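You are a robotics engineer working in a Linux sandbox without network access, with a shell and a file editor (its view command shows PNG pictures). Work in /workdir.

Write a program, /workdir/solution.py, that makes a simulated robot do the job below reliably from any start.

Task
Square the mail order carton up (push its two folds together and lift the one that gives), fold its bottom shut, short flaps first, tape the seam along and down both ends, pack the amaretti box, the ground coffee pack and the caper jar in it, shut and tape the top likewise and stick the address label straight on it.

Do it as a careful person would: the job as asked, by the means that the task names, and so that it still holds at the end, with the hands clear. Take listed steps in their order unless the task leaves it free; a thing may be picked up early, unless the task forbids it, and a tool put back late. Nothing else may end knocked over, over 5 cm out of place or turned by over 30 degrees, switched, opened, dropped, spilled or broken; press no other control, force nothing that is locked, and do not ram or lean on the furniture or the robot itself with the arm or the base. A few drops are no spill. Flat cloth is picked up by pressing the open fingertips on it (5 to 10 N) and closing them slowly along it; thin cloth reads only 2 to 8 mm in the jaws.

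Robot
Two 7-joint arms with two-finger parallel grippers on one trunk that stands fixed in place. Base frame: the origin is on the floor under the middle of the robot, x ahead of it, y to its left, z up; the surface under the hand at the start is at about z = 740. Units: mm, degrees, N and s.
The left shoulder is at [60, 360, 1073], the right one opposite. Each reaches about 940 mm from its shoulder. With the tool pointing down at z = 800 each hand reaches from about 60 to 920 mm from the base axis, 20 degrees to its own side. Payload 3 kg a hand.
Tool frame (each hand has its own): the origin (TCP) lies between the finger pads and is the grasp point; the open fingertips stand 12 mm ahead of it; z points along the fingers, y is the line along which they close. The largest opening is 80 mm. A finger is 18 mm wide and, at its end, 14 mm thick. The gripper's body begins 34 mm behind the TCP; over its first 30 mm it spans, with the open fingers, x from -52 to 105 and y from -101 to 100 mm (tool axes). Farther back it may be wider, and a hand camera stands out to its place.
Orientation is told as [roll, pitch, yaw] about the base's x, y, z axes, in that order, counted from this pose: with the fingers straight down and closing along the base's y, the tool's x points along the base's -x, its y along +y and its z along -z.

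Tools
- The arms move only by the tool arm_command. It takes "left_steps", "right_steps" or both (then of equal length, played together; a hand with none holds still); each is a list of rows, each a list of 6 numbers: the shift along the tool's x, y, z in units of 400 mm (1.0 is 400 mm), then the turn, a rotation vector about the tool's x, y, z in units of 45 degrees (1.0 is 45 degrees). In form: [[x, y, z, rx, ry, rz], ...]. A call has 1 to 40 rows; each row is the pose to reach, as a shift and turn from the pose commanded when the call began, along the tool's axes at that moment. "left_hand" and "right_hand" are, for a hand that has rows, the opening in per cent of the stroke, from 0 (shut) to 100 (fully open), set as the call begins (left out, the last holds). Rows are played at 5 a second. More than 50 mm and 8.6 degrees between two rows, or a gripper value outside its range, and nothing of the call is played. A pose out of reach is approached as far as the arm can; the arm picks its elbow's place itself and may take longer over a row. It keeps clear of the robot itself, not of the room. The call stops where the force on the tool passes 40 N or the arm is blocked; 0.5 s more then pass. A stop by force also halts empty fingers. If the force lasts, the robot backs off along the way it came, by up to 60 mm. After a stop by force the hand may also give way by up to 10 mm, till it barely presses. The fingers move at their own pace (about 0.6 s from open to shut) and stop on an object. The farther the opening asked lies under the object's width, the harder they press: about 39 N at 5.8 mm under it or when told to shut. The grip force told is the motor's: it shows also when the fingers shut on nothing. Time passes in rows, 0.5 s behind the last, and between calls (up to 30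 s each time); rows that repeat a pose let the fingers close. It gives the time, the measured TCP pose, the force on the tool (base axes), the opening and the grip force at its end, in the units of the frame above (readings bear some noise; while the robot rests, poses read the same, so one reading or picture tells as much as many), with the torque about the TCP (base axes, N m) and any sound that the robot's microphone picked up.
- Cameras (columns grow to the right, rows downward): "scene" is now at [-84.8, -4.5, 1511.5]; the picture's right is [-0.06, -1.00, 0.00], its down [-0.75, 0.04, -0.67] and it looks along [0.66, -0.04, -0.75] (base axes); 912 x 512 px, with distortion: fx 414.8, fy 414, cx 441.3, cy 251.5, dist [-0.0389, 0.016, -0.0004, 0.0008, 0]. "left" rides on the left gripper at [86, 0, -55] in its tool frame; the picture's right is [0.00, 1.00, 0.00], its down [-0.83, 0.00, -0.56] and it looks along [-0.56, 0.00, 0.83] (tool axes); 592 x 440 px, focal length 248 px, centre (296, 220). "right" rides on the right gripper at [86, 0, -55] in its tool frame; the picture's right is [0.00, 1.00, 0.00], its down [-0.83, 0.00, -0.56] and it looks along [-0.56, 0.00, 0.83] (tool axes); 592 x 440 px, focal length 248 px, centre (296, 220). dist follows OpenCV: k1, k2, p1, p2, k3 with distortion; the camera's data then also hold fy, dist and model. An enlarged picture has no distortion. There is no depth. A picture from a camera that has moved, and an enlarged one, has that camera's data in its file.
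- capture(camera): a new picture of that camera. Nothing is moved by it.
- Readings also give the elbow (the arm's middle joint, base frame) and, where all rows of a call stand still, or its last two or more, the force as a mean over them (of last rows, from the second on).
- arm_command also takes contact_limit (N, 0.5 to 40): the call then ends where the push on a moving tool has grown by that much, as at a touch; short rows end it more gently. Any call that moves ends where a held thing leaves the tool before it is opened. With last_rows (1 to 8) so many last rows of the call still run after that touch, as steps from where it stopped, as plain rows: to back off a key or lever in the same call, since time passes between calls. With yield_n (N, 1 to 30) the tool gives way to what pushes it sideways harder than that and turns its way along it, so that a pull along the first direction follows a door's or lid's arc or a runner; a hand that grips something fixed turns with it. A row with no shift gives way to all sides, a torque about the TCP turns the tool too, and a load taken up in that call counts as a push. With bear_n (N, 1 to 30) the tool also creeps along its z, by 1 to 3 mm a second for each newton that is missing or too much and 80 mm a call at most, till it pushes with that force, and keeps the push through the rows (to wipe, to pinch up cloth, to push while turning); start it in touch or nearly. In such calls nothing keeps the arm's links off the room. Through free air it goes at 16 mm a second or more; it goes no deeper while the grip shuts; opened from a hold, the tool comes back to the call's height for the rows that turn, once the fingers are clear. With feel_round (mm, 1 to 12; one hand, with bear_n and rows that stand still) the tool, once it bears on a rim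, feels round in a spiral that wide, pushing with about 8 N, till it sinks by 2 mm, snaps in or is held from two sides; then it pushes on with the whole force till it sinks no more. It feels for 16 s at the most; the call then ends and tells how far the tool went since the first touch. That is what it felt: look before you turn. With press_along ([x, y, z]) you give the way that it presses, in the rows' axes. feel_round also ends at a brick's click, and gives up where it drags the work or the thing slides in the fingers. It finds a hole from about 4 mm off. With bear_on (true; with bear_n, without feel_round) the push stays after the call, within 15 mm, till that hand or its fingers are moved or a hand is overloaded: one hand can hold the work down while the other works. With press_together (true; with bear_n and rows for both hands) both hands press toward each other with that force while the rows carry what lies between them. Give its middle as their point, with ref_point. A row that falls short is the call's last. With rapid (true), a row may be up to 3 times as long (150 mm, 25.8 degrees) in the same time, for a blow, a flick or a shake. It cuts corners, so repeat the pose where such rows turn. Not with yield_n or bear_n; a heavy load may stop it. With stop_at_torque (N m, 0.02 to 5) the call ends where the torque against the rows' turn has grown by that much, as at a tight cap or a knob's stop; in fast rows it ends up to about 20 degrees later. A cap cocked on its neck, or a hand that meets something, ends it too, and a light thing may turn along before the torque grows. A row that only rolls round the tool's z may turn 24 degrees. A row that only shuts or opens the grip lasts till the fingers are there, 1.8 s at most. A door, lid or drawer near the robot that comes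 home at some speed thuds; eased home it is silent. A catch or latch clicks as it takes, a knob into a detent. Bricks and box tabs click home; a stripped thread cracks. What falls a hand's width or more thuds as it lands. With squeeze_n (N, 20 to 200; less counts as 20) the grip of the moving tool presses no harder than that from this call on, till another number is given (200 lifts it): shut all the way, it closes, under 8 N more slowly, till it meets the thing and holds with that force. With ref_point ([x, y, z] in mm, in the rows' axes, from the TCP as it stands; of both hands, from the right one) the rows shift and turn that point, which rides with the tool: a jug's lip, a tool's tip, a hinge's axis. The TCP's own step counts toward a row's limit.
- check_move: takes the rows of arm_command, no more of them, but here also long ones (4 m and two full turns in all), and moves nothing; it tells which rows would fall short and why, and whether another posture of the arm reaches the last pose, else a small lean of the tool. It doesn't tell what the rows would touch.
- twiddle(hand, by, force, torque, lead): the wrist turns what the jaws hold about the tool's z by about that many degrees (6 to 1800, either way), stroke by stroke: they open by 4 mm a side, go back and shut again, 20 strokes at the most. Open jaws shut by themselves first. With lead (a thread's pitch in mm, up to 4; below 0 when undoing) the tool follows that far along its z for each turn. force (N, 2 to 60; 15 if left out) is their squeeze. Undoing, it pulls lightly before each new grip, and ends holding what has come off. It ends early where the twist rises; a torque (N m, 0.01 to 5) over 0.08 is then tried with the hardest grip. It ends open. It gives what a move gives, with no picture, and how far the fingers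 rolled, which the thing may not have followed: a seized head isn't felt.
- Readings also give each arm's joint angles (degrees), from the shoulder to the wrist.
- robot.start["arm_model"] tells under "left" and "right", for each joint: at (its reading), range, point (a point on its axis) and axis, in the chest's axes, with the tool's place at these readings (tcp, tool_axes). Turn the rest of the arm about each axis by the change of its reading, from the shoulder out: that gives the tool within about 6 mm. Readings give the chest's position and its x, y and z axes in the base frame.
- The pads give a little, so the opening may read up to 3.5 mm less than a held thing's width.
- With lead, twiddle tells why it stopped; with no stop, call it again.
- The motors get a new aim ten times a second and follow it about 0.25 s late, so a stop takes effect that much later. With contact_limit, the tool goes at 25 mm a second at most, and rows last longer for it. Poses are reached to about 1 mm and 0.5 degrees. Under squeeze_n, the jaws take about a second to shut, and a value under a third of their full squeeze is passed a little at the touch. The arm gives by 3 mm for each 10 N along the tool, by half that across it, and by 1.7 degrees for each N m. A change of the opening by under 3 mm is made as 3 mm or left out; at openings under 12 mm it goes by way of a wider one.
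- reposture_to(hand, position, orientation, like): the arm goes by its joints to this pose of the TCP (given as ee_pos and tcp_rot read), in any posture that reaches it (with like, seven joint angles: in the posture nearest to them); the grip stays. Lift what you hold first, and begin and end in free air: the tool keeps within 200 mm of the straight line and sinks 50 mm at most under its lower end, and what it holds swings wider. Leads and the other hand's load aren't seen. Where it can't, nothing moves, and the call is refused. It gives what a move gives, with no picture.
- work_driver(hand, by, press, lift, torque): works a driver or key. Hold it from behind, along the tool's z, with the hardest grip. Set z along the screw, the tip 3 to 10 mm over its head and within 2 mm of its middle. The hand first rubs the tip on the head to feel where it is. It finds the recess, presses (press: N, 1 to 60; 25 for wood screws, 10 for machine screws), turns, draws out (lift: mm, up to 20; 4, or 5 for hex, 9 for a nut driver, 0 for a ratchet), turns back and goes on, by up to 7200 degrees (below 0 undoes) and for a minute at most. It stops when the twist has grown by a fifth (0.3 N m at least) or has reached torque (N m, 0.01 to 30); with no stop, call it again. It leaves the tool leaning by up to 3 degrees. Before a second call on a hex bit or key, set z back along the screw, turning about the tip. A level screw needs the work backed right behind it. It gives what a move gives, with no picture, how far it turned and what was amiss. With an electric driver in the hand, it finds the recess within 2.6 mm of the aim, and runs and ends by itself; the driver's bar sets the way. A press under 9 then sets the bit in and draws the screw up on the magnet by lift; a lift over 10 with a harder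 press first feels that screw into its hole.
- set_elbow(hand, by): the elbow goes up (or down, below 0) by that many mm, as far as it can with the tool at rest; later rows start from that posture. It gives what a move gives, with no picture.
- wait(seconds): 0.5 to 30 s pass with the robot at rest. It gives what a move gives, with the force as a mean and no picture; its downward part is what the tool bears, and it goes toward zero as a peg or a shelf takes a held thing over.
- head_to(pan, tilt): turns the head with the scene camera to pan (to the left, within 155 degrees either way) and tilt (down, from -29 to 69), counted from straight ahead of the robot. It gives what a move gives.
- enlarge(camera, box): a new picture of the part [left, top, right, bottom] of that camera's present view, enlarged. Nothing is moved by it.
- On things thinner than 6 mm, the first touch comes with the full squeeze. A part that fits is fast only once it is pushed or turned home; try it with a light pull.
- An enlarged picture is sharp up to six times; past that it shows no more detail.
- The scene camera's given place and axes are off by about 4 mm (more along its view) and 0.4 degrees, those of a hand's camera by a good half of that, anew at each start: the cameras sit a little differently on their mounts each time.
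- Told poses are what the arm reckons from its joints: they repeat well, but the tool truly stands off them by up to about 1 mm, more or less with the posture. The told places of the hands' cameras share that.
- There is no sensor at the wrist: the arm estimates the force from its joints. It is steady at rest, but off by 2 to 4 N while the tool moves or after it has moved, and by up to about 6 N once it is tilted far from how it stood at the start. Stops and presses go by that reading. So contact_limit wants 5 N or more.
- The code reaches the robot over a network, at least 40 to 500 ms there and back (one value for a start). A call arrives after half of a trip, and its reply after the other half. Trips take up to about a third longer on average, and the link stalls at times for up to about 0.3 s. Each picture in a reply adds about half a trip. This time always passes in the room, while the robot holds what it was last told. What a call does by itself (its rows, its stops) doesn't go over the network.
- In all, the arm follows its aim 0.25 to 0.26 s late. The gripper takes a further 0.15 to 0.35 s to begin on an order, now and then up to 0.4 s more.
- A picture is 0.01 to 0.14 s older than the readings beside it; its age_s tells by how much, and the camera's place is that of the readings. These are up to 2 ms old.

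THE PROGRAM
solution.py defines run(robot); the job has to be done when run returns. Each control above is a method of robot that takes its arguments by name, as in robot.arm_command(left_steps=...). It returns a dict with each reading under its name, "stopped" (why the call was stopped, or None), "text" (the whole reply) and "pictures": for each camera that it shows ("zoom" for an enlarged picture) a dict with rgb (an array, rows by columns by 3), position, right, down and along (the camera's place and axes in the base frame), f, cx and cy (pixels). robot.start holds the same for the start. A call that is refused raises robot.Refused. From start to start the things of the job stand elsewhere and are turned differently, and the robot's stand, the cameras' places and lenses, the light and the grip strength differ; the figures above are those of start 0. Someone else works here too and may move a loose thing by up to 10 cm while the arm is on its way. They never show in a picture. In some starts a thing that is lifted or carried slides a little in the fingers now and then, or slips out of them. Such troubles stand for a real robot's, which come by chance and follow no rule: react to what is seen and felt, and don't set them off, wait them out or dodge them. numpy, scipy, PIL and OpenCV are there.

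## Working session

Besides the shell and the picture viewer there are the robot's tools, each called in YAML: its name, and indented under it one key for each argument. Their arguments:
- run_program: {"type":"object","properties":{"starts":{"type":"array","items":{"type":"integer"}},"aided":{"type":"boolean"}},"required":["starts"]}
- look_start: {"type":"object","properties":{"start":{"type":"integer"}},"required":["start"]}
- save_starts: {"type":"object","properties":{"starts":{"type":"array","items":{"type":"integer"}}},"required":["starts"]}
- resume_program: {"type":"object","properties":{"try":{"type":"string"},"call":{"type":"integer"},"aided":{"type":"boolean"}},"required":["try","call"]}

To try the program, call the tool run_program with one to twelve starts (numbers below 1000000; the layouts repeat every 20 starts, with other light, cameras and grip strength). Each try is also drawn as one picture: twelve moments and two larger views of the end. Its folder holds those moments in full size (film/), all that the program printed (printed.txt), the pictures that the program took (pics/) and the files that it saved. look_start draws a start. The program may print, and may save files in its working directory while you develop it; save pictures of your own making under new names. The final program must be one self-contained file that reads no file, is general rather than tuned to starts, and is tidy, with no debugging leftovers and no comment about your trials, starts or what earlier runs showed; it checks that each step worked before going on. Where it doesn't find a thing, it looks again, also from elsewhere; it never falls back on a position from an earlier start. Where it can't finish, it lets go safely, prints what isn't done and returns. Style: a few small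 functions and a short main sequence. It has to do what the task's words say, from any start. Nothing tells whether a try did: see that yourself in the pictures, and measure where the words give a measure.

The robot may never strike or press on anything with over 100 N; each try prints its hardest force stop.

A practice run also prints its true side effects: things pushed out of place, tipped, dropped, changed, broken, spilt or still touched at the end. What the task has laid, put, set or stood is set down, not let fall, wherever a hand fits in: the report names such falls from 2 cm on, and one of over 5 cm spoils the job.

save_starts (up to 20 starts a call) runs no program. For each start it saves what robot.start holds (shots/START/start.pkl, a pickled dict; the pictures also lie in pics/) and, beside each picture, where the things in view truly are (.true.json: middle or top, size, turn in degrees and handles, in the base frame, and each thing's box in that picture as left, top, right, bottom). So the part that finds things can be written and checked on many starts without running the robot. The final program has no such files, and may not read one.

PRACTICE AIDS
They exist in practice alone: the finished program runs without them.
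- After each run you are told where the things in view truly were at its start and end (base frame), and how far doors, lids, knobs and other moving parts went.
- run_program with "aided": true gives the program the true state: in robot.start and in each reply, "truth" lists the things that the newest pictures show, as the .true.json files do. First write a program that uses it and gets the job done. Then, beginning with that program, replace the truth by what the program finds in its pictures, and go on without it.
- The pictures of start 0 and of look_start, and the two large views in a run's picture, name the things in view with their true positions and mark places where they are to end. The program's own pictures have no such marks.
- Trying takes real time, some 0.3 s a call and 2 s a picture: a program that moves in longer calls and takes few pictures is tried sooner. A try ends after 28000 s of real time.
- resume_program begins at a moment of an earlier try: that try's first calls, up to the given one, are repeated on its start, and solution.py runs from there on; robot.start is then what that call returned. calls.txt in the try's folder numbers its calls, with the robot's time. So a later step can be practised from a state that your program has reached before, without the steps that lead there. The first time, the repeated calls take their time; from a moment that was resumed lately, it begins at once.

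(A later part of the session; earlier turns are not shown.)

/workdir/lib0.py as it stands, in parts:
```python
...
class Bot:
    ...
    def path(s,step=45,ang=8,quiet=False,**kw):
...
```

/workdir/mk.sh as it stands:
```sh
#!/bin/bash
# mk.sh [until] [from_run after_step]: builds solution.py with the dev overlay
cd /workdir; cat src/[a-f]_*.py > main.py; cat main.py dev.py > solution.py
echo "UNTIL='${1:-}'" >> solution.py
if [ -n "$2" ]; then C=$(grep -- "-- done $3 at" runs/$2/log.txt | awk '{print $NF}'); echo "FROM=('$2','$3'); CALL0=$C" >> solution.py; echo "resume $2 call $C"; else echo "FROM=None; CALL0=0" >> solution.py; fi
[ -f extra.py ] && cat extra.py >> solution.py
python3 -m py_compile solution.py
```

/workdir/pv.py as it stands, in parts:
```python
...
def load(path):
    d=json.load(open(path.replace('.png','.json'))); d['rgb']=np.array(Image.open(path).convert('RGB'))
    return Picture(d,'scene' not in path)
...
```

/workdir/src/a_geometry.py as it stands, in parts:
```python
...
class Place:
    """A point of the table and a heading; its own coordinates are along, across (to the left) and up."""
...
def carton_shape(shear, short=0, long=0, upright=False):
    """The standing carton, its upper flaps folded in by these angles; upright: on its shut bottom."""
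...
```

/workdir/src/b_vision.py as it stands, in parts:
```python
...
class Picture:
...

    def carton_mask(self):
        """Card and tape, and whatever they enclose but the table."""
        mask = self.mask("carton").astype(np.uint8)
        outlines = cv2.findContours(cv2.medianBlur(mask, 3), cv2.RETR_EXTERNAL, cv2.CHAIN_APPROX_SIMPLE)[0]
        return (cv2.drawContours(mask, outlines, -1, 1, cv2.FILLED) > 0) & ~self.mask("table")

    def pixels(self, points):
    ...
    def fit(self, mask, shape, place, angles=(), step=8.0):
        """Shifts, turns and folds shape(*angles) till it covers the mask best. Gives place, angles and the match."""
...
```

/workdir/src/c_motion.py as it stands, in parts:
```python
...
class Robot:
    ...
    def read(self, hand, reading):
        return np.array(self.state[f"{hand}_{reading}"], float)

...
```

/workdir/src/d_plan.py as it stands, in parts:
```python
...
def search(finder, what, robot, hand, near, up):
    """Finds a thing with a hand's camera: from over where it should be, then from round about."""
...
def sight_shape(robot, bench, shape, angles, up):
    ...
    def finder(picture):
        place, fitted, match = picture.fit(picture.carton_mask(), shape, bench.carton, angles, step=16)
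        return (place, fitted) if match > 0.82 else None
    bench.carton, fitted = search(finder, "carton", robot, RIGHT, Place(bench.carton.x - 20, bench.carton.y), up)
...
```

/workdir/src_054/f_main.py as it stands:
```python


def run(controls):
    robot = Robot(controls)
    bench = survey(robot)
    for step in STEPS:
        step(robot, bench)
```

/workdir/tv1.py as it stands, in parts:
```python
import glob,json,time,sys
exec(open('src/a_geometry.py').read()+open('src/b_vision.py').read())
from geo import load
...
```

```bash
cd /workdir && sed -n 1,290p src/e_steps.py
```

```text
# ---------------------------------------------------------------- the goods

def sight_good(robot, bench, name):
    def finder(picture):
        return find_good(picture, name, within(bench.goods[name], 260))
    bench.goods[name] = search(finder, name, robot, LEFT, Place(*bench.goods[name].xy, -20), CARRY + 20)


def pick_good(robot, bench, name, boxed):
    """Takes one of the goods by its top with the left hand. Gives the grasp and the TCP's height in it."""
    _, width, height = GOODS[name][1]
    up = height + TIP - (12 if name == "caper jar" else 8)
    sight_good(robot, bench, name)
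    grasp, _ = choose_grasp(bench, name, boxed)
    robot.move(LEFT, grasp.pose(0, 0, CARRY), grasp.pose(0, 0, up + 75), grip=width + 16)
    seen = find_good(robot.picture(LEFT), name, within(bench.goods[name], 20))
    require(seen is not None, f"the {name} has been moved")
    bench.goods[name] = seen
    grasp, _ = choose_grasp(bench, name, boxed)
    robot.move(LEFT, grasp.pose(0, 0, up + 42))
    require(not robot.move(LEFT, grasp.pose(0, 0, up), step=5, contact_limit=10), f"something is in the way of the {name}")
    require(abs(robot.grip(0, LEFT, squeeze_n=20) - width) < 18, f"the fingers missed the {name}")
    robot.move(LEFT, grasp.pose(0, 0, up + 30), step=10)
    return grasp, up


def let_go_of_good(robot):
    robot.grip(robot.read(LEFT, "opening") + 9, LEFT)
    robot.shift(LEFT, 60 * Z, step=12)


def park_good(robot, bench, name, zones):
    grasp, up = pick_good(robot, bench, name, boxed=False)
    place = choose_parking(bench, name, zones)
    there = place.moved(-grasp.local(bench.goods[name].world(0 * Z))[0])
    robot.move(LEFT, grasp.pose(0, 0, up + 90), there.pose(0, 0, up + 90), there.pose(0, 0, up + 15), step=30)
    robot.move(LEFT, there.pose(0, 0, up), step=4, contact_limit=8)
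    bench.goods[name] = Place(place.x, place.y, wrap(place.yaw, 180))
    let_go_of_good(robot)
    robot.rest(LEFT)


def make_room(robot, bench):
    """Puts aside those goods that the carton would meet, and slides the flat carton to where it can be opened."""
    def in_the_way(name):
        points = good_points(name, bench.goods[name])
        return min(gap(points, *zone) for zone in zones) < 6 or choose_grasp(bench, name, True)[1] < 6

    bench.spot = choose_spot(bench)
    unmoved = list(GOODS)
    for _ in range(8):
        bench.carton = sight_flat_carton(robot, bench.carton)
        flat = choose_flat_place(bench)
        zones = opening_zones(bench.carton, flat) + [(bench.carton, (-188, 188), (-134, 134))]
        zones += [(place, (-190, 190), (-125, 125)) for place in between(flat, Place(*bench.spot.xy, 90), 4)]
        if waiting := list(filter(in_the_way, unmoved)):
            name = max(waiting, key=lambda name: choose_grasp(bench, name, False)[1])
            robot.rest(RIGHT)
            park_good(robot, bench, name, zones)
            unmoved.remove(name)
        elif distance(bench.carton.xy, flat.xy) > 10 or abs(bench.carton.yaw - flat.yaw) > 5:
            slide_flat_carton(robot, bench.carton, flat)
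            bench.carton = flat
        else:
            return
    raise Trouble("the flat carton won't slide")


# ---------------------------------------------------------------- setting the carton up

def slide_flat_carton(robot, start, end):
    robot.move(RIGHT, start.pose(-20, 0, 150), start.pose(-20, 0, 40), grip=70)
    robot.move(RIGHT, start.pose(-20, 0, 10), step=3, contact_limit=6)
    up = robot.aim[RIGHT][0][2] - TABLE
    robot.move(RIGHT, *[start.pose(-20, 0, up)] * 4, end.pose(-20, 0, up), step=8, bear_n=10)
    robot.shift(RIGHT, 80 * Z, step=20)


def open_carton(robot, bench):
    """Pushes the two folds together and lifts the right one, till the creases keep the carton ajar."""
    catch = 6.3  # the height at which the right fingertips' edge gets between the two layers

    def at_fold(hand, out, angle, up=0):
        if hand == LEFT:
            lean = np.interp(angle, (35, 50), (10, 24))
            return from_side(frame, hand, 0, out, 0.7 + 9 * sin(lean) + up, lean)
        return from_side(frame, hand, 0, out - 152 * (cos(2) - cos(angle)), catch + 152 * (sin(angle) - sin(2)) + up, 10)

    for _ in range(6):
        bench.carton = sight_flat_carton(robot, bench.carton)
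        frame = bench.carton.moved(yaw=-90)
        robot.both(at_fold, (204, 2, 300), (204, 2, 75), grip=60)
        robot.both(at_fold, (204, 2, 18), step=12)
        robot.both(at_fold, (204, 2), (190, 2), (190, 9), (184, 9), step=2.5)
        robot.both(at_fold, (184, 12), (186, 16), (190, 25), (192, 35), step=6)
        push = (robot.force(LEFT) - robot.read(RIGHT, "ft_force")) @ frame.axes[:, 1] / 2
        if 3 < push < 17:
            break
        robot.both(at_fold, (190, 20), (190, 4), (204, 4), step=6)
        robot.both(at_fold, (215, 4, 300))
        robot.rest(LEFT)
        catch += 0.9 if push > 9 else -0.9
    else:
        raise Trouble("the carton's fold does not give")
    robot.both(at_fold, *[(192, angle) for angle in range(38, 83, 4)], step=11)
    robot.shift(RIGHT, frame.axes @ (0, -12, 12), step=4)
    robot.shift(RIGHT, frame.axes @ (0, -80, 30), step=8)
    robot.shift(LEFT, frame.axes @ (0, 20, 100), step=20)
    robot.rest(LEFT)
    bench.carton = bench.carton.moved(11)
    shear, = sight_shape(robot, bench, lying_shape, [30], 360)
    require(shear > 18, "the carton fell flat again")


def stand_carton_up(robot, bench):
    """Lifts the carton by its upper bottom flap and stands it at the spot, bottom up."""
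    shear, = sight_shape(robot, bench, lying_shape, [30], 360)
    lying, standing = bench.carton, Place(*bench.spot.xy, 90)
    up = 2 * WIDTH * sin(shear) + 6
    robot.rest(RIGHT)

    def pinch(place, across, up, lean):
        return place.pose(-5, across, up, yaw=180, roll=-lean)

    robot.move(LEFT, pinch(lying, 60, 280, 0), pinch(lying, 171, up + 54, 55), grip=48)
    robot.move(LEFT, pinch(lying, 159, up + 9, 55), pinch(lying, 117, up, 55), step=12)
    require(robot.grip(0, LEFT, squeeze_n=200) > 1, "the fingers missed the flap")
    back = -WIDTH * sin(shear)
    robot.move(LEFT, pinch(lying, 111, up + 74, 45), pinch(lying, 0, 268, 0), pinch(standing, back, 268, 0), step=12)
    robot.move(LEFT, pinch(standing, back, 249, 0), step=4)
    robot.grip(30, LEFT)
    robot.shift(LEFT, 60 * Z, step=15)
    robot.rest(LEFT)
    bench.carton = standing
    sight_carton(robot, bench, 28)


def square_carton(robot, bench):
    """Shears the carton past square by its short flaps and back, so that it stays square."""
    start, _, _ = sight_carton(robot, bench, 28)
    first = bench.carton
    inset = 15 * cos(start)  # towards the blunt corners, where a finger has room

    def pinch(hand, shear, up, aside=0):
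        place = Place(first.x, first.y, first.yaw - (shear - start) / 7)
        flap = place.moved(SIDE[hand] * (LENGTH - 1), 0, shear + 180)
        return flap.pose(SIDE[hand] * inset, SIDE[hand] * aside, up)

    robot.both(pinch, (start, 320, 3), grip=24)
    robot.both(pinch, (start, 285, 3), step=20)
    require(not robot.both(pinch, (start, 243, 3), step=5, contact_limit=8), "a finger met the edge of a flap")
    robot.both(pinch, (start, 243), grip=0)
    require(robot.grip(0, LEFT, RIGHT, squeeze_n=200) > 1, "the fingers missed a short flap")
    robot.both(pinch, *[(shear, 255) for shear in (*np.linspace(start, 140, 20), *np.linspace(135, 90, 9))], step=10)
    robot.both(pinch, (90, 245), step=4)
    robot.grip(30, LEFT, RIGHT)
    robot.both(pinch, (90, 320), step=20)
    robot.rest(LEFT)
    bench.carton = first.moved(yaw=(start - 90) / 7)
    require(sight_carton(robot, bench)[0] > 76, "the carton did not stay square")


def turn_carton_to_spot(robot, bench):
    """Takes the carton by its near long flap and sets it on the spot, its seam pointing at the robot."""
    shear, _, _ = sight_carton(robot, bench)
    robot.rest(RIGHT)
    there = bench.spot.moved(WIDTH * (cos(80) - cos(shear)), 0, 4)  # lifted, it springs back a little, and folding the short flaps turns it

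    def pinch(place, up):
        return place.pose(WIDTH * cos(shear), WIDTH * sin(shear), up, yaw=180)

    robot.move(LEFT, pinch(bench.carton, 320), grip=30)
    robot.move(LEFT, pinch(bench.carton, 245), step=10)
    require(robot.grip(0, LEFT) > 1, "the fingers missed the long flap")
    robot.move(LEFT, pinch(bench.carton, 263), pinch(there, 263), step=8)
    robot.move(LEFT, pinch(there, 247), step=4)
    robot.grip(30, LEFT)
    robot.shift(LEFT, 60 * Z, step=15)
    robot.rest(LEFT)
    bench.carton = bench.spot
    sight_carton(robot, bench, 80)
    require(distance(bench.carton.xy, bench.spot.xy) < 15 and abs(bench.carton.yaw - there.yaw) < 6, "the carton is off its spot")


# ---------------------------------------------------------------- flaps

def stroke_short_flaps(robot, box, rim, deep):
    """Each hand's inner finger strokes one short flap in; deep: far enough for it to stay below level."""
    def stroke(hand, end, up, out=3):
        return from_side(box, hand, -SIDE[hand] * (end + 54), out, rim - 4 + up, 18)

    robot.both(stroke, (135, 130, 120), (135, 110), grip=80)
    robot.both(stroke, (130, 42), step=20)
    inside = [(68, -3), (72, -28), (80, -37), (92, -37)] if deep else [(64, -12)]
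    robot.both(stroke, (90, 46), (70, 31), (62, 10), *inside, step=6)
    robot.both(stroke, *[(70, -33), (66, -18)] * deep, (64, 30), step=8)
    robot.both(stroke, (90, 110), (90, 130, 150), step=25)


def on_long_flap(box, hand, rim, fold):
    """The pose that holds that side's long flap folded in so far, pushing from outside."""
    radius, clear = np.clip(56 - fold / 4, 45, 56), 2 + 9 * abs(cos(40 + fold))
    out, up = WIDTH - radius * sin(fold) + clear * cos(fold), radius * cos(fold) + clear * sin(fold)
    return from_side(box, hand, 0, out, rim + up, 40)


def release_long_flaps(robot, bench):
    box, rim = bench.carton, bench.rim
    robot.both(lambda hand, fold: on_long_flap(box, hand, rim, fold), *[(fold,) for fold in range(80, 19, -10)], step=12)
    robot.both(lambda hand: from_side(box, hand, 0, 130, rim + 120, 40), (), step=20)
    robot.rest(LEFT)
    require(sight_carton(robot, bench, short=90, long=40)[2] > 25, "the long flaps sprang back")


def fold_short_bottom_flaps(robot, bench):
    sight_carton(robot, bench, 80)
    stroke_short_flaps(robot, bench.carton, bench.rim, deep=True)
    robot.rest(LEFT)
    shear, short, _ = sight_carton(robot, bench, short=95)
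    require(short > 75 and abs(shear - 90) < 7, "the short flaps did not stay down")


def fold_long_bottom_flaps(robot, bench):
    sight_carton(robot, bench, short=95)
    box, rim = bench.carton, bench.rim
    robot.both(lambda hand: from_side(box, hand, 0, 140, rim + 130, 40), (), grip=80)
    robot.both(lambda hand: from_side(box, hand, 0, 100, rim + 58, 40), (), step=25)
    robot.both(lambda hand, fold: on_long_flap(box, hand, rim, fold), *[(fold,) for fold in range(0, 93, 4)], step=6)
    release_long_flaps(robot, bench)


def splay_top(robot, bench):
    """Creases the long top flaps outward, so that a hand can reach into the carton."""
    sight_carton(robot, bench)
    box = bench.carton

    def inside(hand, out, up):
        return from_side(box, hand, 0, out, WALL + up, 25)

    def arc(angle):
        clear = 2 + 9 * abs(cos(angle - 25))
        return WIDTH + 58 * sin(angle) - clear * cos(angle), 58 * cos(angle) + clear * sin(angle)

    robot.both(inside, (170, 150), grip=40)
    robot.both(inside, (130, 130), (52, 100), step=25)
    robot.both(inside, (52, 58), *map(arc, range(0, 106, 5)), step=7)
    robot.both(inside, *map(arc, range(100, 39, -10)), (120, 130), step=15)
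    robot.rest(LEFT)
    require(sight_carton(robot, bench, long=-52)[2] < -35, "the long flaps sprang back")


def fold_top(robot, bench):
    """The left hand's body keeps the short flaps down till the first long flap covers them."""
    sight_carton(robot, bench, long=-52)
    box = bench.carton
    stroke_short_flaps(robot, box, WALL, deep=False)

    def push(hand, *folds):
        robot.move(hand, *[on_long_flap(box, hand, WALL, fold) for fold in folds], step=6)

    def get_under(hand):
        robot.move(hand, from_side(box, hand, 0, 190, 220, 40), from_side(box, hand, 0, 175, 130, 40), step=20, grip=80)

    robot.move(LEFT, box.pose(0, 35, 220, yaw=-90), grip=0)
    robot.move(LEFT, box.pose(0, 35, 130, yaw=-90), step=15)
    robot.move(LEFT, box.pose(0, 35, 74, yaw=-90), step=4)
    get_under(RIGHT)
    push(RIGHT, *range(-70, 41, 5))
    robot.move(LEFT, box.pose(0, 45, 100, yaw=-90), box.pose(0, 55, 220, yaw=-90), step=10)
    push(RIGHT, *range(45, 96, 5))
    get_under(LEFT)
    push(LEFT, *range(-70, 96, 5))
    release_long_flaps(robot, bench)


# ---------------------------------------------------------------- tape

GUN_GRIP = (-40, -16, 29)  # where the handle is held, in the lying gun's coordinates
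ROLLER = np.array([181, 34])  # from there to the roller's axis: towards the nose, and away from the roll


def take_gun(robot, bench):
    """Takes the gun by its handle, and gives a picture of how it sits in the hand."""
    def finder(picture):
        return find_gun(picture, within(bench.gun, 300))
    bench.gun = search(finder, "tape gun", robot, RIGHT, bench.gun.moved(-40), 280)
    grasp = bench.gun.pose(*GUN_GRIP)
    robot.move(RIGHT, offset(grasp, 60 * Z), grip=52)
```

```bash
cd /workdir && sed -n 290,540p src/e_steps.py; cat src/f_main.py dev.py lg.sh last.sh pv.py
```

```text
    robot.move(RIGHT, offset(grasp, 60 * Z), grip=52)
    require(not robot.move(RIGHT, grasp, step=5, contact_limit=12), "something is in the way of the tape gun")
    require(abs(robot.grip(0, RIGHT, squeeze_n=200) - 22) < 4, "the fingers missed the tape gun's handle")
    return robot.picture(RIGHT)


def has_slid(before, after):
    """Tells from two pictures of the hand's camera whether the gun's handle has moved in the fingers."""
    first, second = (picture.filled(picture.blobs("red")[:1]) for picture in (before, after))
    return (first ^ second).sum() > 0.08 * first.sum()


def return_gun(robot, bench):
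    grasp = bench.gun.pose(*GUN_GRIP)
    robot.move(RIGHT, offset(grasp, 250 * Z), offset(grasp, 30 * Z))
    robot.move(RIGHT, grasp, step=4, contact_limit=10)
    robot.grip(52, RIGHT)
    robot.shift(RIGHT, 60 * Z, step=15)
    robot.rest(RIGHT)


def hold_long_flaps(robot, bench):
    """The left hand straddles the seam and wipes both long flaps down; the right one looks from the side."""
    box, rim = bench.carton, bench.rim
    robot.move(LEFT, box.pose(-70, 0, rim + 130), box.pose(-70, 0, rim + 85), grip=80)
    robot.move(LEFT, box.pose(-70, 0, rim + 56), step=6)
    for fold in range(50, 91, 10):
        out, up = WIDTH - 60 * sin(fold) + 2 * cos(fold), 60 * cos(fold) + 2 * sin(fold) + TIP - 3 * (fold == 90)
        robot.move(LEFT, box.pose(-70, 0, rim + up), step=4, grip=2 * out)
    robot.move(RIGHT, box.pose(30, -170, rim + 190, yaw=90))
    picture = robot.picture(RIGHT)
    bench.carton, _, match = picture.fit(picture.carton_mask(), lambda shear: carton_shape(shear, 90, 90, bench.upright), box, [90])
    require(match > 0.75 and distance(bench.carton.xy, box.xy) < 15, "the long flaps did not go down")


def run_tape(robot, box, rim, grasped):
    """Rolls tape up the far end, along the seam and down the near end, and cuts it."""
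    longer = 0

    def gun(along, up, tilt, across=0):
        roller = box.pose(along, across, rim + 2 + up, yaw=-90, roll=90, pitch=-tilt)
        return offset(roller, tool=(ROLLER[0] + longer, ROLLER[1], 0))

    def roll(*waypoints, step=5):
        robot.move(RIGHT, *[gun(*point) for point in waypoints], step=step)

    robot.shift(RIGHT, 60 * Z, step=10)
    robot.shift(RIGHT, 200 * Z)
    roll((100, 90, 30, -250), (150, 10, 10, -150), (150, -20, 0, -60), (145, -45, 0), step=45)
    require(not has_slid(grasped, robot.picture(RIGHT)), "the tape gun has slid in the fingers")
    roll((128, -45, 0))
    roll((118.5, -45, 0), step=2)
    roll((118.5, 0, 0), (118, 7, 3), (114, 13, 6), (108, 17, 10), step=4)
    free = robot.force(RIGHT)[2]
    for longer in np.arange(-1.5, -15, -1.5):
        roll((108, 17, 10))
        if robot.force(RIGHT)[2] - free > 8:
            break
    else:
        raise Trouble("the roller does not meet the carton")
    longer += 7
    roll((70, 10, 10))
    robot.shift(LEFT, 30 * Z, step=5)
    robot.shift(LEFT, box.axes @ (0, 170, 60), step=25, grip=80)
    roll((-80, 10, 15))
    robot.move(LEFT, from_side(box, LEFT, 30, 82, rim + 53, 40))
    robot.move(LEFT, from_side(box, LEFT, 30, 52, rim + 18, 40), step=10)
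    robot.move(LEFT, from_side(box, LEFT, 30, 52, rim + 1, 40), step=2)
    roll((-110, 10, 12), (-116, 8, 12), (-120, 3, 12), (-120, -3, 12), (-118, -9, 15),
         (-118, -13, 25), (-117.5, -18, 35), (-117, -25, 44), (-117, -50, 44), step=4)
    roll((-117.5, -50, 36), (-120, -50, 30), (-122.5, -50, 24), step=4)
    robot.shift(RIGHT, box.axes @ (-20, 0, 0), step=4)
    robot.shift(RIGHT, (-10, -70, 20), step=10)
    robot.shift(LEFT, (0, 20, 30), step=8)
    robot.shift(RIGHT, (0, -150, 60))
    robot.rest(LEFT)


def is_taped(robot, bench):
    """Looks at the strip from beyond each end."""
    sight_carton(robot, bench, short=90, long=90)
    box, rim = bench.carton, bench.rim
    for end, yaw in ((-1, 0), (1, 180)):
        robot.move(RIGHT, box.pose(end * 110, 0, rim + 150, yaw))
        picture = robot.picture(RIGHT)
        top = block(end * np.arange(10, 105, 5), (-8, 8), [rim + 4])
        wall = block([end * 115], (-8, 8), rim - np.arange(12, 32, 2))
        if min(picture.share("tape", box.world(points)) for points in (top, wall)) < 0.8:
            return False
    return True


def tape_seam(robot, bench):
    sight_carton(robot, bench, short=90, long=40)
    robot.rest(RIGHT)
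    hold_long_flaps(robot, bench)
    grasped = take_gun(robot, bench)
    try:
        run_tape(robot, bench.carton, bench.rim, grasped)
    except Trouble:
        robot.shift(RIGHT, (0, -150, 120), step=20)
        raise
    finally:
        return_gun(robot, bench)
    require(is_taped(robot, bench), "the tape does not cover the seam and both ends")


def tape_bottom(robot, bench):
    tape_seam(robot, bench)


def tape_top(robot, bench):
    tape_seam(robot, bench)


# ---------------------------------------------------------------- turning over and packing

def quarter_turn(robot, box, grasp, heights, axes):
    """Squeezes the carton between the hands at grasp (along, up, from its middle) and tips it away from the robot."""
    def squeeze(hand, angle, clear, lift):
        tipped = box.axes @ turn(Y, angle)
        middle = box.world((0, 0, heights[0] * cos(angle) + heights[1] * sin(angle) + lift))
        return middle + tipped @ (grasp[0], SIDE[hand] * (91.8 + clear), grasp[1]), tipped @ axes[hand]

    robot.both(squeeze, (0, 40, 30), grip=40)
    robot.both(squeeze, (0, 8, 0), step=20)
    robot.both(squeeze, (0, -4, 0), (0, -4, 12), step=3)
    robot.both(squeeze, *[(angle, -4, 12) for angle in range(5, 91, 5)], step=20)
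    require((robot.read(LEFT, "ft_force") - robot.read(RIGHT, "ft_force"))[1] > 10, "the carton slipped from between the hands")
    robot.both(squeeze, (90, -4, 1), (90, 10, 1), step=3)
    robot.both(squeeze, (90, 40, 30), step=25)


def turn_over(robot, bench):
    sight_carton(robot, bench, short=90, long=90)
    box, origin = bench.carton, Place(0, 0)
    robot.both(lambda hand: from_side(box, hand, -68, 170, 290, 40), ())
    quarter_turn(robot, box, (-68, 75), (94.7, 114), {hand: from_side(origin, hand, 0, 0, 0, 82)[1] for hand in SIDE})
    axes = {hand: turn(Y, -90) @ from_side(origin, hand, 0, 0, 0, 78)[1] @ turn(Z, 180) for hand in SIDE}
    quarter_turn(robot, box, (-15.5, 68), (114, 94.7), axes)
    robot.both(lambda hand: (box.world((30, SIDE[hand] * 170, 230)), robot.aim[hand][1]), ())
    robot.both(lambda hand: box.pose(0, SIDE[hand] * 230, 300), ())
    robot.rest(LEFT)
    bench.upright = True


PACKING = {  # where each goes (along, across, the hand's yaw), the TCP's height there, and where it is lowered
    "amaretti box": ((-57, 15, -180), 77, -40),
    "ground coffee pack": ((60, 15, 0), 77, 52),
    "caper jar": ((3, -41, -90), 69, 3),
}


def pack_good(robot, bench, name):
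    (along, across, yaw), low, entry = PACKING[name]
    sight_carton(robot, bench, long=-52)
    robot.rest(RIGHT)
    box = bench.carton
    grasp, _ = pick_good(robot, bench, name, boxed=True)
    robot.move(LEFT, grasp.pose(0, 0, CARRY), box.pose(entry, across + 150, CARRY, yaw), box.pose(entry, across, CARRY, yaw))
    robot.move(LEFT, box.pose(entry, across, 165, yaw), step=20)
    robot.move(LEFT, box.pose(entry, across, 110, yaw), box.pose(along, across, 95, yaw), box.pose(along, across, low, yaw), step=6)
    let_go_of_good(robot)
    robot.move(LEFT, box.pose(along, across, 210, yaw))
    middle = box.world(block(along + np.arange(-40, 41, 4), across + np.arange(-20, 21, 4), [GOODS[name][1][2] + 7]))
    require(robot.picture(LEFT).share(GOODS[name][0], middle) > 0.15, f"the {name} is not in the carton")
    robot.rest(LEFT)
    del bench.goods[name]


def pack_goods(robot, bench):
    for name in list(bench.goods):
        attempt(pack_good, robot, bench, name)


# ---------------------------------------------------------------- the label

def clear_the_feeder(robot, bench):
    """Pushes the carton to the right as far as the hand needs to get at the label."""
    box = bench.carton
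    for shift in range(0, 200, 10):
        points = box.moved(0, -shift).world(patch((-114, 114), (-78, 78)))
        if min(gap(points, bench.label, (-235, -57), (-50, 50)), gap(points, bench.label, (-150, -57), (-115, 0))) > 10:
            break
    if shift:
        robot.move(LEFT, from_side(box, LEFT, 0, 110, 200, 25), grip=80)
        robot.move(LEFT, from_side(box, LEFT, 0, 100, 90, 25), step=20)
        robot.move(LEFT, from_side(box, LEFT, 0, 87 - shift, 90, 25), from_side(box, LEFT, 0, 105 - shift, 95, 25), step=8)
        robot.rest(LEFT)
        bench.carton = box.moved(0, -shift)


def peel_label(robot, bench):
    def finder(picture):
        return find_label(picture, within(bench.label, 200))
    bench.label = search(finder, "label", robot, LEFT, Place(bench.label.x - 40, bench.label.y), 280)
    robot.rest(LEFT)

    def pinch(along, up):
        return bench.label.pose(along, 0, up, yaw=90, pitch=-55)

    robot.move(RIGHT, bench.carton.pose(-60, -60, 320, yaw=90), pinch(-125, 260), pinch(-115, 150), grip=30)
    robot.move(RIGHT, pinch(-85, 95), step=15)
    robot.move(RIGHT, pinch(-55, 77), step=4)
    robot.move(RIGHT, pinch(-52, 85), step=3, grip=16)
    robot.move(RIGHT, pinch(-47, 93), step=3)
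    robot.grip(0, RIGHT, squeeze_n=20)
    robot.move(RIGHT, pinch(-65, 100), pinch(-85, 125), pinch(-85, 160), step=5)
    robot.move(RIGHT, pinch(-85, 250), step=15)


def stick_label(robot, bench):
    """Lays the label lengthwise on the right half of the top, from its far end, and presses it on."""
    sight_carton(robot, bench, short=90, long=90)
    robot.rest(RIGHT)
    clear_the_feeder(robot, bench)
    sight_carton(robot, bench, short=90, long=90)
    robot.rest(RIGHT)
    box, top = bench.carton, WALL + 2
    peel_label(robot, bench)

    def held(along, up):
        return box.pose(along - 6, -36, top + up, yaw=90, pitch=-40)

    def press(along):
        robot.move(LEFT, from_side(box, LEFT, along, -31, top + 25, 35), step=20)
        robot.move(LEFT, from_side(box, LEFT, along, -31, top + 2, 35), step=3)

    robot.move(RIGHT, held(0, 135), step=25)
    robot.move(RIGHT, held(0, 100), held(-5, 88), held(-15, 75), held(-25, 58), held(-33, 42), held(-39, 28), step=4)
    robot.move(LEFT, from_side(box, LEFT, 45, 180, 260, 35), from_side(box, LEFT, 45, 60, 190, 35), grip=0)
    press(40)
    robot.grip(16, RIGHT)
    robot.move(RIGHT, held(-55, 26), step=3)
    robot.move(RIGHT, held(-85, 50), step=8)
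    robot.move(RIGHT, held(-85, 110), box.pose(-60, -150, 320, yaw=90), step=25)
    robot.rest(RIGHT)
    for along in (0, -40):
        robot.shift(LEFT, 25 * Z, step=8)
        press(along)
    robot.shift(LEFT, 25 * Z, step=8)
    robot.rest(LEFT)
    sight_carton(robot, bench, short=90, long=90)
    label = find_label(robot.picture(RIGHT), within(bench.carton, 90), top + 2)
    robot.rest(RIGHT)
    require(label is not None and abs(wrap(label.yaw - bench.carton.yaw, 180)) < 8, "the label is not straight on the carton")


# ---------------------------------------------------------------- the job

STEPS = (make_room, open_carton, stand_carton_up, square_carton, turn_carton_to_spot, fold_short_bottom_flaps,
         fold_long_bottom_flaps, tape_bottom, turn_over, splay_top, pack_goods, fold_top, tape_top, stick_label)


def attempt(step, robot, *arguments):
    """Does a step; after a trouble, the hands let go and it begins again with a new look."""
    for tries_left in (2, 1, 0):
        try:
            return step(robot, *arguments)
        except (Trouble, robot.controls.Refused) as trouble:
            print(f"{step.__name__}: {trouble}")
            robot.let_go()
            require(tries_left, trouble)


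def run(controls):
    robot, to_do = Robot(controls), list(STEPS)
    try:
        bench = attempt(survey, robot)
        while to_do:
            attempt(to_do[0], robot, bench)
            to_do.pop(0)
    except (Trouble, controls.Refused):
        print("Not done:", ", ".join(step.__name__.replace("_", " ") for step in to_do))


# ================================================================ development overlay
import json as _json, pickle as _pickle, time as _time, traceback as _tb
np.set_printoptions(precision=1, suppress=True, linewidth=200)
_log = open('log.txt', 'w')
def _p(*a): print(*a, file=_log, flush=True)
class _Spy:
    def __init__(s, c):
        s.c = c; s.start = c.start; s.n = 0; s.T = {}; s.pics = {}; s.Refused = c.Refused; s.note(c.start); s.n = CALL0; s.last = c.start
    def note(s, r):
        s.n += 1
        if r.get('pictures'):
            s.now = {t['name'].replace('mail order carton ', ''): t for t in r.get('truth') or []}
            s.T.update(s.now); s.pics[s.n] = s.now
        return r
    def __getattr__(s, name):
        def call(**kw):
            r = s.note(getattr(s.c, name)(**kw))
            if name in ('arm_command', 'wait'):
                s.last = r
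                hs = [h for h in SIDE if h + '_steps' in kw] or list(SIDE)
                fr = [f for f in _tb.extract_stack()[:-1] if f.name not in ('play', 'move', 'shift', 'both', 'grip', 'force', 'roll', 'push', '_play')][-1]
                _p('[%d] %s:%d t=%.0f' % (s.n, fr.name, fr.lineno, r['clock']), ' | '.join('%s p%s r%s F%s T%s o%.1f e%d' % (h[0], np.array(r[h + '_ee_pos']), np.array(r[h + '_tcp_rot']).round().astype(int), np.array(r[h + '_ft_force']), (100 * np.array(r[h + '_ft_torque'])).round().astype(int), r[h + '_opening'], r[h + '_elbow'][2]) for h in hs), r['text'].split('clock:')[0].strip()[:200])
            elif name in ('capture', 'enlarge'): _p('[%d] picture %s' % (s.n, kw['camera']), s.carton(s.now))
            return r
        return call
    def carton(s, T):
        o = ['%s=%d' % (''.join(w[0] for w in n.split()), t['now']) for n, t in sorted(T.items()) if 'now' in t]
        if 'left wall' in T and 'right wall' in T:
            a, b = (np.array(T[k]['centre']) for k in ('left wall', 'right wall')); d = a - b
            o.append('C%s yaw %.1f' % ((a + b) / 2, wrap(np.degrees(np.arctan2(d[1], d[0])), 180, 45)))
        elif 'inside' in T: o.append('I%s %s' % (T['inside']['top'], T['inside']['yaw']))
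        return ' '.join(o)
_fit = Picture.fit
_search = search
def search(finder, what, robot, hand, near, up):
    found = _search(finder, what, robot, hand, near, up)
    t = robot.controls.now.get({'label': 'address label', 'tape gun': 'red tape gun', 'flat carton': 'mail order carton'}.get(what, what))
    p = found[0] if isinstance(found, tuple) else found
    e = ''
    if t:
        q = Place(*t['centre'][:2], t['yaw']).moved(75 * (what == 'flat carton')); e = 'err %.1f %.1f %.1f' % (p.x - q.x, p.y - q.y, wrap(p.yaw - q.yaw, 90))
    _p('   saw %s (%.1f %.1f %.1f)' % (what, p.x, p.y, p.yaw), found[1] if isinstance(found, tuple) else '', e, 'match %.2f' % Picture.last_match)
    return found
def _fit2(s, *a, **k):
    r = _fit(s, *a, **k); Picture.last_match = r[2]; return r
Picture.fit = _fit2
def run(controls):
    spy = _Spy(controls); robot = Robot(spy); t0 = _time.time(); names = [s.__name__ for s in STEPS]; name = 'survey'
    try:
        if FROM:
            d = _pickle.load(open('/workdir/runs/%s/after_%s.pkl' % (FROM[0], FROM[1]), 'rb'))
            P = lambda v: Place(*v) if isinstance(v, tuple) else {k: P(x) for k, x in v.items()} if isinstance(v, dict) else v
            bench = Bench(**{k: P(v) for k, v in d.items()})
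        else: bench = survey(robot)
        for step in STEPS[names.index(FROM[1]) + 1 if FROM else 0:]:
            name = step.__name__; _p('==', name)
            DO(step, robot, bench)
            U = lambda v: (v.x, v.y, v.yaw) if isinstance(v, Place) else {k: U(x) for k, x in v.items()} if isinstance(v, dict) else v
            _pickle.dump({k: U(v) for k, v in vars(bench).items()}, open('after_%s.pkl' % name, 'wb'))
            _p('-- done', name, 'at call', spy.n)
            if name == UNTIL: break
        print('reached', name, 'call', spy.n)
    except Exception as e:
        _p(_tb.format_exc()); print('FAILED in', name, 'call', spy.n, repr(e)[:200])
        try: robot.picture('scene')
        except Exception: pass
    _json.dump(spy.pics, open('truth.json', 'w'))
    print('clock', spy.last['clock'], 'real %.0f s' % (_time.time() - t0))
def DO(step, robot, bench): attempt(step, robot, bench) if RETRY else step(robot, bench)
RETRY = True
_let_go = Robot.let_go
def _lg(s):
    _p('!! TROUBLE', _tb.format_exc().strip().split('\n')[-1][:200]); s.picture('scene'); _let_go(s)
Robot.let_go = _lg
_share = Picture.share
def _sh(s, c, p):
    v = _share(s, c, p); _p('   share %s %.2f' % (c, v)); return v
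Picture.share = _sh
_slid = has_slid
def has_slid(a, b):
    f, g = (p.filled(p.blobs('red')[:1]) for p in (a, b)); _p('   slid %.3f of %d' % ((f ^ g).sum() / f.sum(), f.sum())); return _slid(a, b)
_hold = hold_long_flaps
def hold_long_flaps(robot, bench):
    try: _hold(robot, bench)
    finally: _p('   held at (%.1f %.1f %.1f) match %.2f' % (bench.carton.x, bench.carton.y, bench.carton.yaw, Picture.last_match))
#!/bin/bash
# lg.sh run [from_step] [to_step]: compact log
sed -n "/^== ${2:-}/,/^-- done ${3:-zzz}/p" /workdir/runs/$1*/log.txt | grep -v " rest:\| search:" | sed 's/  */ /g; s/\[ /[/g; s/ \]/]/g; s/\. / /g; s/\.\]/]/g; s/ t=[0-9]*//; s/the commanded pose.*//' | cut -c1-230
#!/bin/bash
# last.sh cols width [pattern] [skip]: montage of the newest run's pictures
R=${RUN:-$(ls -d runs/* | sort -V | tail -1)}
python3 mont.py v/m.png ${1:-3} ${2:-592} $(ls $R/pics/*.png | sort -V | grep -v '/000_' | grep -E "${3:-.}" | tail -n +${4:-1} | head -n ${5:-30})
echo $R
import json,glob,sys
from PIL import Image
exec(''.join(open(f'/workdir/src/{f}.py').read() for f in ('a_geometry','b_vision','c_motion','d_plan','e_steps')))
np.set_printoptions(precision=2,suppress=True,linewidth=200)
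def load(path):
    d=json.load(open(path.replace('.png','.json'))); d['rgb']=np.array(Image.open(path).convert('RGB'))
    return Picture(d,'scene' not in path)
PAL={'card':(200,160,90),'red':(255,0,0),'green':(0,200,0),'gold':(255,255,0),'white':(255,255,255),'table':(70,70,90),'tape':(255,120,0)}
def classes(p):
    o=np.zeros(p.open.shape+(3,),np.uint8)
    for c in PAL: o[p.mask(c)]=PAL.get(c,(0,255,255))
    return o
```

```bash
cd /workdir && python3 - <<'E'
import re
p='src/b_vision.py'; s=open(p).read()
s=s.replace('''    def carton_mask(self):
        """Card and tape, and whatever they enclose but the table."""
        mask = self.mask("carton").astype(np.uint8)
        outlines = cv2.findContours(cv2.medianBlur(mask, 3), cv2.RETR_EXTERNAL, cv2.CHAIN_APPROX_SIMPLE)[0]
        return (cv2.drawContours(mask, outlines, -1, 1, cv2.FILLED) > 0) & ~self.mask("table")
''','''    def carton_mask(self, filled):
        """Card and tape; filled: with the goods or the label that they enclose."""
        mask = self.mask("carton").astype(np.uint8)
        outlines = cv2.findContours(cv2.medianBlur(mask, 3), cv2.RETR_EXTERNAL, cv2.CHAIN_APPROX_SIMPLE)[0]
        return (cv2.drawContours(mask, outlines, -1, 1, cv2.FILLED) if filled else mask) > 0
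''')
open(p,'w').write(s)
p='src/d_plan.py'; s=open(p).read()
s=s.replace("picture.carton_mask()","picture.carton_mask(bench.upright)")
open(p,'w').write(s)
p='src/e_steps.py'; s=open(p).read()
s=s.replace("picture.carton_mask()","picture.carton_mask(bench.upright)")
open(p,'w').write(s)
E
ls runs | tail -12; for r in 048 049 050 051 052 053 054; do echo $r; grep -h -A1 "picture right" runs/${r}_start9/log.txt | grep -B1 "saw carton" | grep -v '^--' | paste - - | cut -c1-220; done
```

```text
044_start9
045_start9
046_start9
047_start9
048_start9
049_start9
050_start9
051_start2
051_start9
052_start9
053_start9
054_start9
048
[36] picture right bbf=0 btf=0 bw=141 fbf=0 ftf=0 lbf=0 ltf=0 lw=38 I[510.0, -153.0, 819.0] -90.0	   saw carton (559.8 -208.2 90.1) [40.2]  match 0.98
[38] picture right bbf=0 btf=0 bw=141 fbf=0 ftf=0 lbf=0 ltf=0 lw=38 I[510.0, -153.0, 819.0] -90.0	   saw carton (559.5 -209.2 90.1) [39.6]  match 0.98
[49] picture right bbf=0 btf=0 bw=152 fbf=0 ftf=1 lbf=0 lw=27 rbf=0 rtf=1 rw=27 C[ 558.5 -178.   871. ] yaw 89.7	   saw carton (559.2 -176.2 90.2) [28.3]  match 0.96
[62] picture right bbf=0 btf=0 bw=90 fbf=0 ftf=1 lbf=0 lw=89 rbf=0 rtf=0 rw=89 C[ 559.5 -175.5  871. ] yaw 81.5	   saw carton (560.5 -174.2 81.8) [90.]  match 0.88
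[73] picture right bbf=0 btf=0 bw=99 fbf=0 ftf=1 lbf=0 lw=80 rbf=0 rtf=0 rw=80 C[ 533. -181.  871.] yaw 0.0	   saw carton (533.8 -180.2 0.1) [81.]  match 0.82
[81] picture right bbf=-1 btf=0 bw=92 fbf=-1 ftf=0 lbf=100 ltf=-1 lw=87 rbf=100 rw=87 C[ 531. -180.  871.] yaw -4.1	   saw carton (530.8 -180.2 -4.3) []  match 0.91
049
[89] picture right bbf=42 btf=0 bw=92 fbf=42 ftf=1 lbf=88 ltf=-1 lw=87 rbf=90 rw=87 C[ 530.5 -179.5  871. ] yaw -4.4	   saw carton (530.8 -178.8 -4.9) []  match 0.94
050
051
[36] picture right bbf=0 btf=0 bw=141 fbf=0 ftf=0 lbf=0 ltf=0 lw=38 I[510.0, -148.0, 818.0] -90.0	   saw carton (559.1 -204.4 90.1) [40.]  match 0.98
[38] picture right bbf=0 btf=0 bw=141 fbf=0 ftf=0 lbf=0 ltf=0 lw=38 I[510.0, -148.0, 818.0] -90.0	   saw carton (558.6 -204.4 90.1) [39.6]  match 0.98
[49] picture right bbf=0 btf=0 bw=152 fbf=0 ftf=1 lbf=0 lw=27 rbf=0 rtf=1 rw=27 C[ 557. -174.  871.] yaw 89.0	   saw carton (558.0 -172.2 90.0) [26.2]  match 0.96
[62] picture right bbf=0 btf=0 bw=91 fbf=0 ftf=1 lbf=0 lw=88 rbf=1 rtf=0 rw=88 C[ 558.5 -173.   871. ] yaw 81.5	   saw carton (560.0 -171.8 81.5) [88.6]  match 0.89
[73] picture right bbf=0 btf=0 bw=99 fbf=0 ftf=1 lbf=0 lw=80 rbf=1 I[559.0, -176.0, 921.0] -166.0	   saw carton (548.0 -176.8 13.6) [80.4]  match 0.86
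[81] picture right bbf=-1 btf=0 bw=92 fbf=-1 ftf=0 lbf=101 lw=87 rbf=101 rw=87 C[ 547.  -178.5  871. ] yaw 9.5	   saw carton (547.0 -178.0 9.4) []  match 0.91
[89] picture right bbf=42 btf=0 bw=92 fbf=41 ftf=0 lbf=99 ltf=-1 lw=87 rbf=99 rw=87 C[ 547. -179.  871.] yaw 9.3	   saw carton (546.5 -178.0 8.8) []  match 0.93
052
[139] picture right bbf=90 btf=0 bw=92 fbf=90 ftf=1 lbf=90 ltf=-1 lw=87 rbf=90 rw=87 C[ 548.  -176.5  871. ] yaw 9.5	   saw carton (547.8 -176.0 8.8) []  match 0.97
053
[139] picture right bbf=90 bw=92 fbf=90 ftf=1 lbf=90 ltf=-1 lw=87 rbf=90 rtf=0 rw=87 C[ 548.  -176.5  871. ] yaw 9.5	   saw carton (548.2 -176.2 8.8) []  match 0.97
[157] picture right bbf=90 btf=0 bw=92 fbf=90 ftf=1 lbf=90 ltf=0 lw=87 rtf=0 rw=87 C[ 545. -172.  797.] yaw 6.2	   saw carton (546.2 -172.0 7.0) []  match 0.92
[164] picture right bbf=90 btf=-52 bw=92 fbf=90 ftf=-52 lbf=90 ltf=0 lw=87 rtf=0 rw=87 C[ 544.  -172.5  797. ] yaw 6.9	   saw carton (546.5 -171.2 8.2) [-54.1]  match 0.95
[182] picture right btf=-52 fbf=90 ftf=-52 lbf=89 ltf=0 lw=87 rbf=89 rtf=0 rw=87 C[ 544.  -171.5  797. ] yaw 7.4	   saw carton (546.0 -170.8 8.2) [-57.7]  match 0.86
[200] picture right btf=-52 fbf=90 ftf=-52 lbf=89 ltf=0 lw=87 rbf=89 rtf=-1 rw=87 C[ 548.5 -171.5  797. ] yaw 9.0	   saw carton (550.8 -170.2 10.0) [-54.5]  match 0.83
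[221] picture right bbf=90 btf=-52 bw=92 fbf=90 ftf=-52 lbf=89 ltf=0 lw=87 rtf=-1 rw=87 C[ 548.5 -171.5  797. ] yaw 9.0	   saw carton (550.8 -170.2 10.0) [-52.3]  match 0.87
054
[241] picture right bbf=90 btf=47 bw=92 fbf=90 ftf=38 ltf=88 lw=87 rbf=89 rtf=88 rw=87 C[ 552.5 -170.   797. ] yaw 8.2	   saw carton (552.2 -168.8 9.4) []  match 0.97
[291] picture right bbf=90 btf=90 bw=92 fbf=90 ftf=90 ltf=90 lw=87 rbf=89 rtf=90 rw=87 C[ 553.5 -168.5  797. ] yaw 9.0	   saw carton (553.5 -168.0 9.7) []  match 0.97
[294] picture right bbf=90 btf=90 bw=92 fbf=90 ftf=90 ltf=90 lw=87 rbf=89 rtf=90 rw=87 C[ 553.5 -168.5  797. ] yaw 9.0	   saw carton (553.0 -167.2 9.9) []  match 0.97
```

```bash
cd /workdir && cat > tv2.py <<'E'
exec(open('pv.py').read())
import os,re,time
def test(run,call,place,ang,upright):
    log=open(f'runs/{run}/log.txt').read()
    T=json.load(open(f'runs/{run}/truth.json'))[str(call)]
    # picture file index
    calls=[int(m) for m in re.findall(r'^\[(\d+)\] picture',log,re.M)]
    files=sorted(f for f in glob.glob(f'runs/{run}/pics/*.png') if '/000_' not in f)
    f=files[calls.index(call)] if len(files)==len(calls) else None
    if f is None: print('nofile',len(files),len(calls)); return
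    p=load(f); t0=time.time()
    pl,a,m=p.fit(p.carton_mask(upright),lambda *a:carton_shape(*a,upright),Place(*place),ang,step=16)
    line=re.search(r'^\[%d\] picture \w+ (.*)'%call,log,re.M).group(1)
    print(os.path.basename(f),'(%.1f %.1f %.1f)'%(pl.x,pl.y,pl.yaw),a,'%.2f'%m,'%.1fs'%(time.time()-t0),'|',line)
test('051_start9',49,(545,-180,90),(28,0,0),False)
test('051_start9',62,(558,-172,81),(90,0,0),False)
test('051_start9',73,(545,-180,9.4),(80,0,0),False)
test('048_start9',73,(545,-180,0),(80,0,0),False)
test('051_start9',81,(545,-180,13),(90,95,0),False)
test('051_start9',89,(545,-180,9),(90,90,40),False)
test('053_start9',157,(548,-176,9),(90,0,0),True)
test('053_start9',164,(548,-176,9),(90,0,-52),True)
test('053_start9',182,(548,-176,9),(90,0,-52),True)
test('053_start9',200,(548,-176,9),(90,0,-52),True)
test('053_start9',221,(548,-176,9),(90,0,-52),True)
test('054_start9',241,(548,-176,9),(90,90,40),True)
test('054_start9',291,(548,-176,9),(90,90,90),True)
E
python3 tv2.py
```

```text
065_right.png (558.0 -174.0 90.0) [26.8  -1.2  -0.75] 0.96 0.1s | bbf=0 btf=0 bw=152 fbf=0 ftf=1 lbf=0 lw=27 rbf=0 rtf=1 rw=27 C[ 557. -174.  871.] yaw 89.0
081_right.png (561.5 -172.0 81.6) [88.8   0.75  3.45] 0.90 0.1s | bbf=0 btf=0 bw=91 fbf=0 ftf=1 lbf=0 lw=88 rbf=1 rtf=0 rw=88 C[ 558.5 -173.   871. ] yaw 81.5
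096_right.png (548.8 -176.5 13.6) [80.15 -0.45 -0.6 ] 0.87 0.1s | bbf=0 btf=0 bw=99 fbf=0 ftf=1 lbf=0 lw=80 rbf=1 I[559.0, -176.0, 921.0] -166.0
nofile 8 7
106_right.png (547.2 -178.5 10.0) [ 87.6  100.55  -1.8 ] 0.94 0.1s | bbf=-1 btf=0 bw=92 fbf=-1 ftf=0 lbf=101 lw=87 rbf=101 rw=87 C[ 547.  -178.5  871. ] yaw 9.5
116_right.png (547.0 -178.0 9.6) [87.3 99.3 43.9] 0.96 0.1s | bbf=42 btf=0 bw=92 fbf=41 ftf=0 lbf=99 ltf=-1 lw=87 rbf=99 rw=87 C[ 547. -179.  871.] yaw 9.3
195_right.png (545.0 -172.0 6.3) [92.1   1.35  0.9 ] 0.98 0.1s | bbf=90 btf=0 bw=92 fbf=90 ftf=1 lbf=90 ltf=0 lw=87 rtf=0 rw=87 C[ 545. -172.  797.] yaw 6.2
203_right.png (547.0 -173.0 7.2) [ 91.8   -0.45 -76.  ] 0.97 0.1s | bbf=90 btf=-52 bw=92 fbf=90 ftf=-52 lbf=90 ltf=0 lw=87 rtf=0 rw=87 C[ 544.  -172.5  797. ] yaw 6.9
223_right.png (546.8 -172.0 7.8) [ 91.8   -0.15 -75.25] 0.97 0.1s | btf=-52 fbf=90 ftf=-52 lbf=89 ltf=0 lw=87 rbf=89 rtf=0 rw=87 C[ 544.  -171.5  797. ] yaw 7.4
242_right.png (552.0 -171.2 9.0) [ 92.4   -1.05 -60.7 ] 0.97 0.1s | btf=-52 fbf=90 ftf=-52 lbf=89 ltf=0 lw=87 rbf=89 rtf=-1 rw=87 C[ 548.5 -171.5  797. ] yaw 9.0
265_right.png (552.0 -171.5 9.0) [ 92.4  -8.7 -56.5] 0.97 0.1s | bbf=90 btf=-52 bw=92 fbf=90 ftf=-52 lbf=89 ltf=0 lw=87 rtf=-1 rw=87 C[ 548.5 -171.5  797. ] yaw 9.0
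288_right.png (553.0 -168.5 9.0) [91.2  90.   43.15] 0.98 0.1s | bbf=90 btf=47 bw=92 fbf=90 ftf=38 ltf=88 lw=87 rbf=89 rtf=88 rw=87 C[ 552.5 -170.   797. ] yaw 8.2
341_right.png (553.5 -168.5 9.0) [ 93.6 104.4  88.5] 0.98 0.1s | bbf=90 btf=90 bw=92 fbf=90 ftf=90 ltf=90 lw=87 rbf=89 rtf=90 rw=87 C[ 553.5 -168.5  797. ] yaw 9.0
```

```bash
cd /workdir && sed -i 's/if match > 0.82 else None/if match > 0.76 else None/' src/d_plan.py && ./mk.sh
```

```text
(no output)
```

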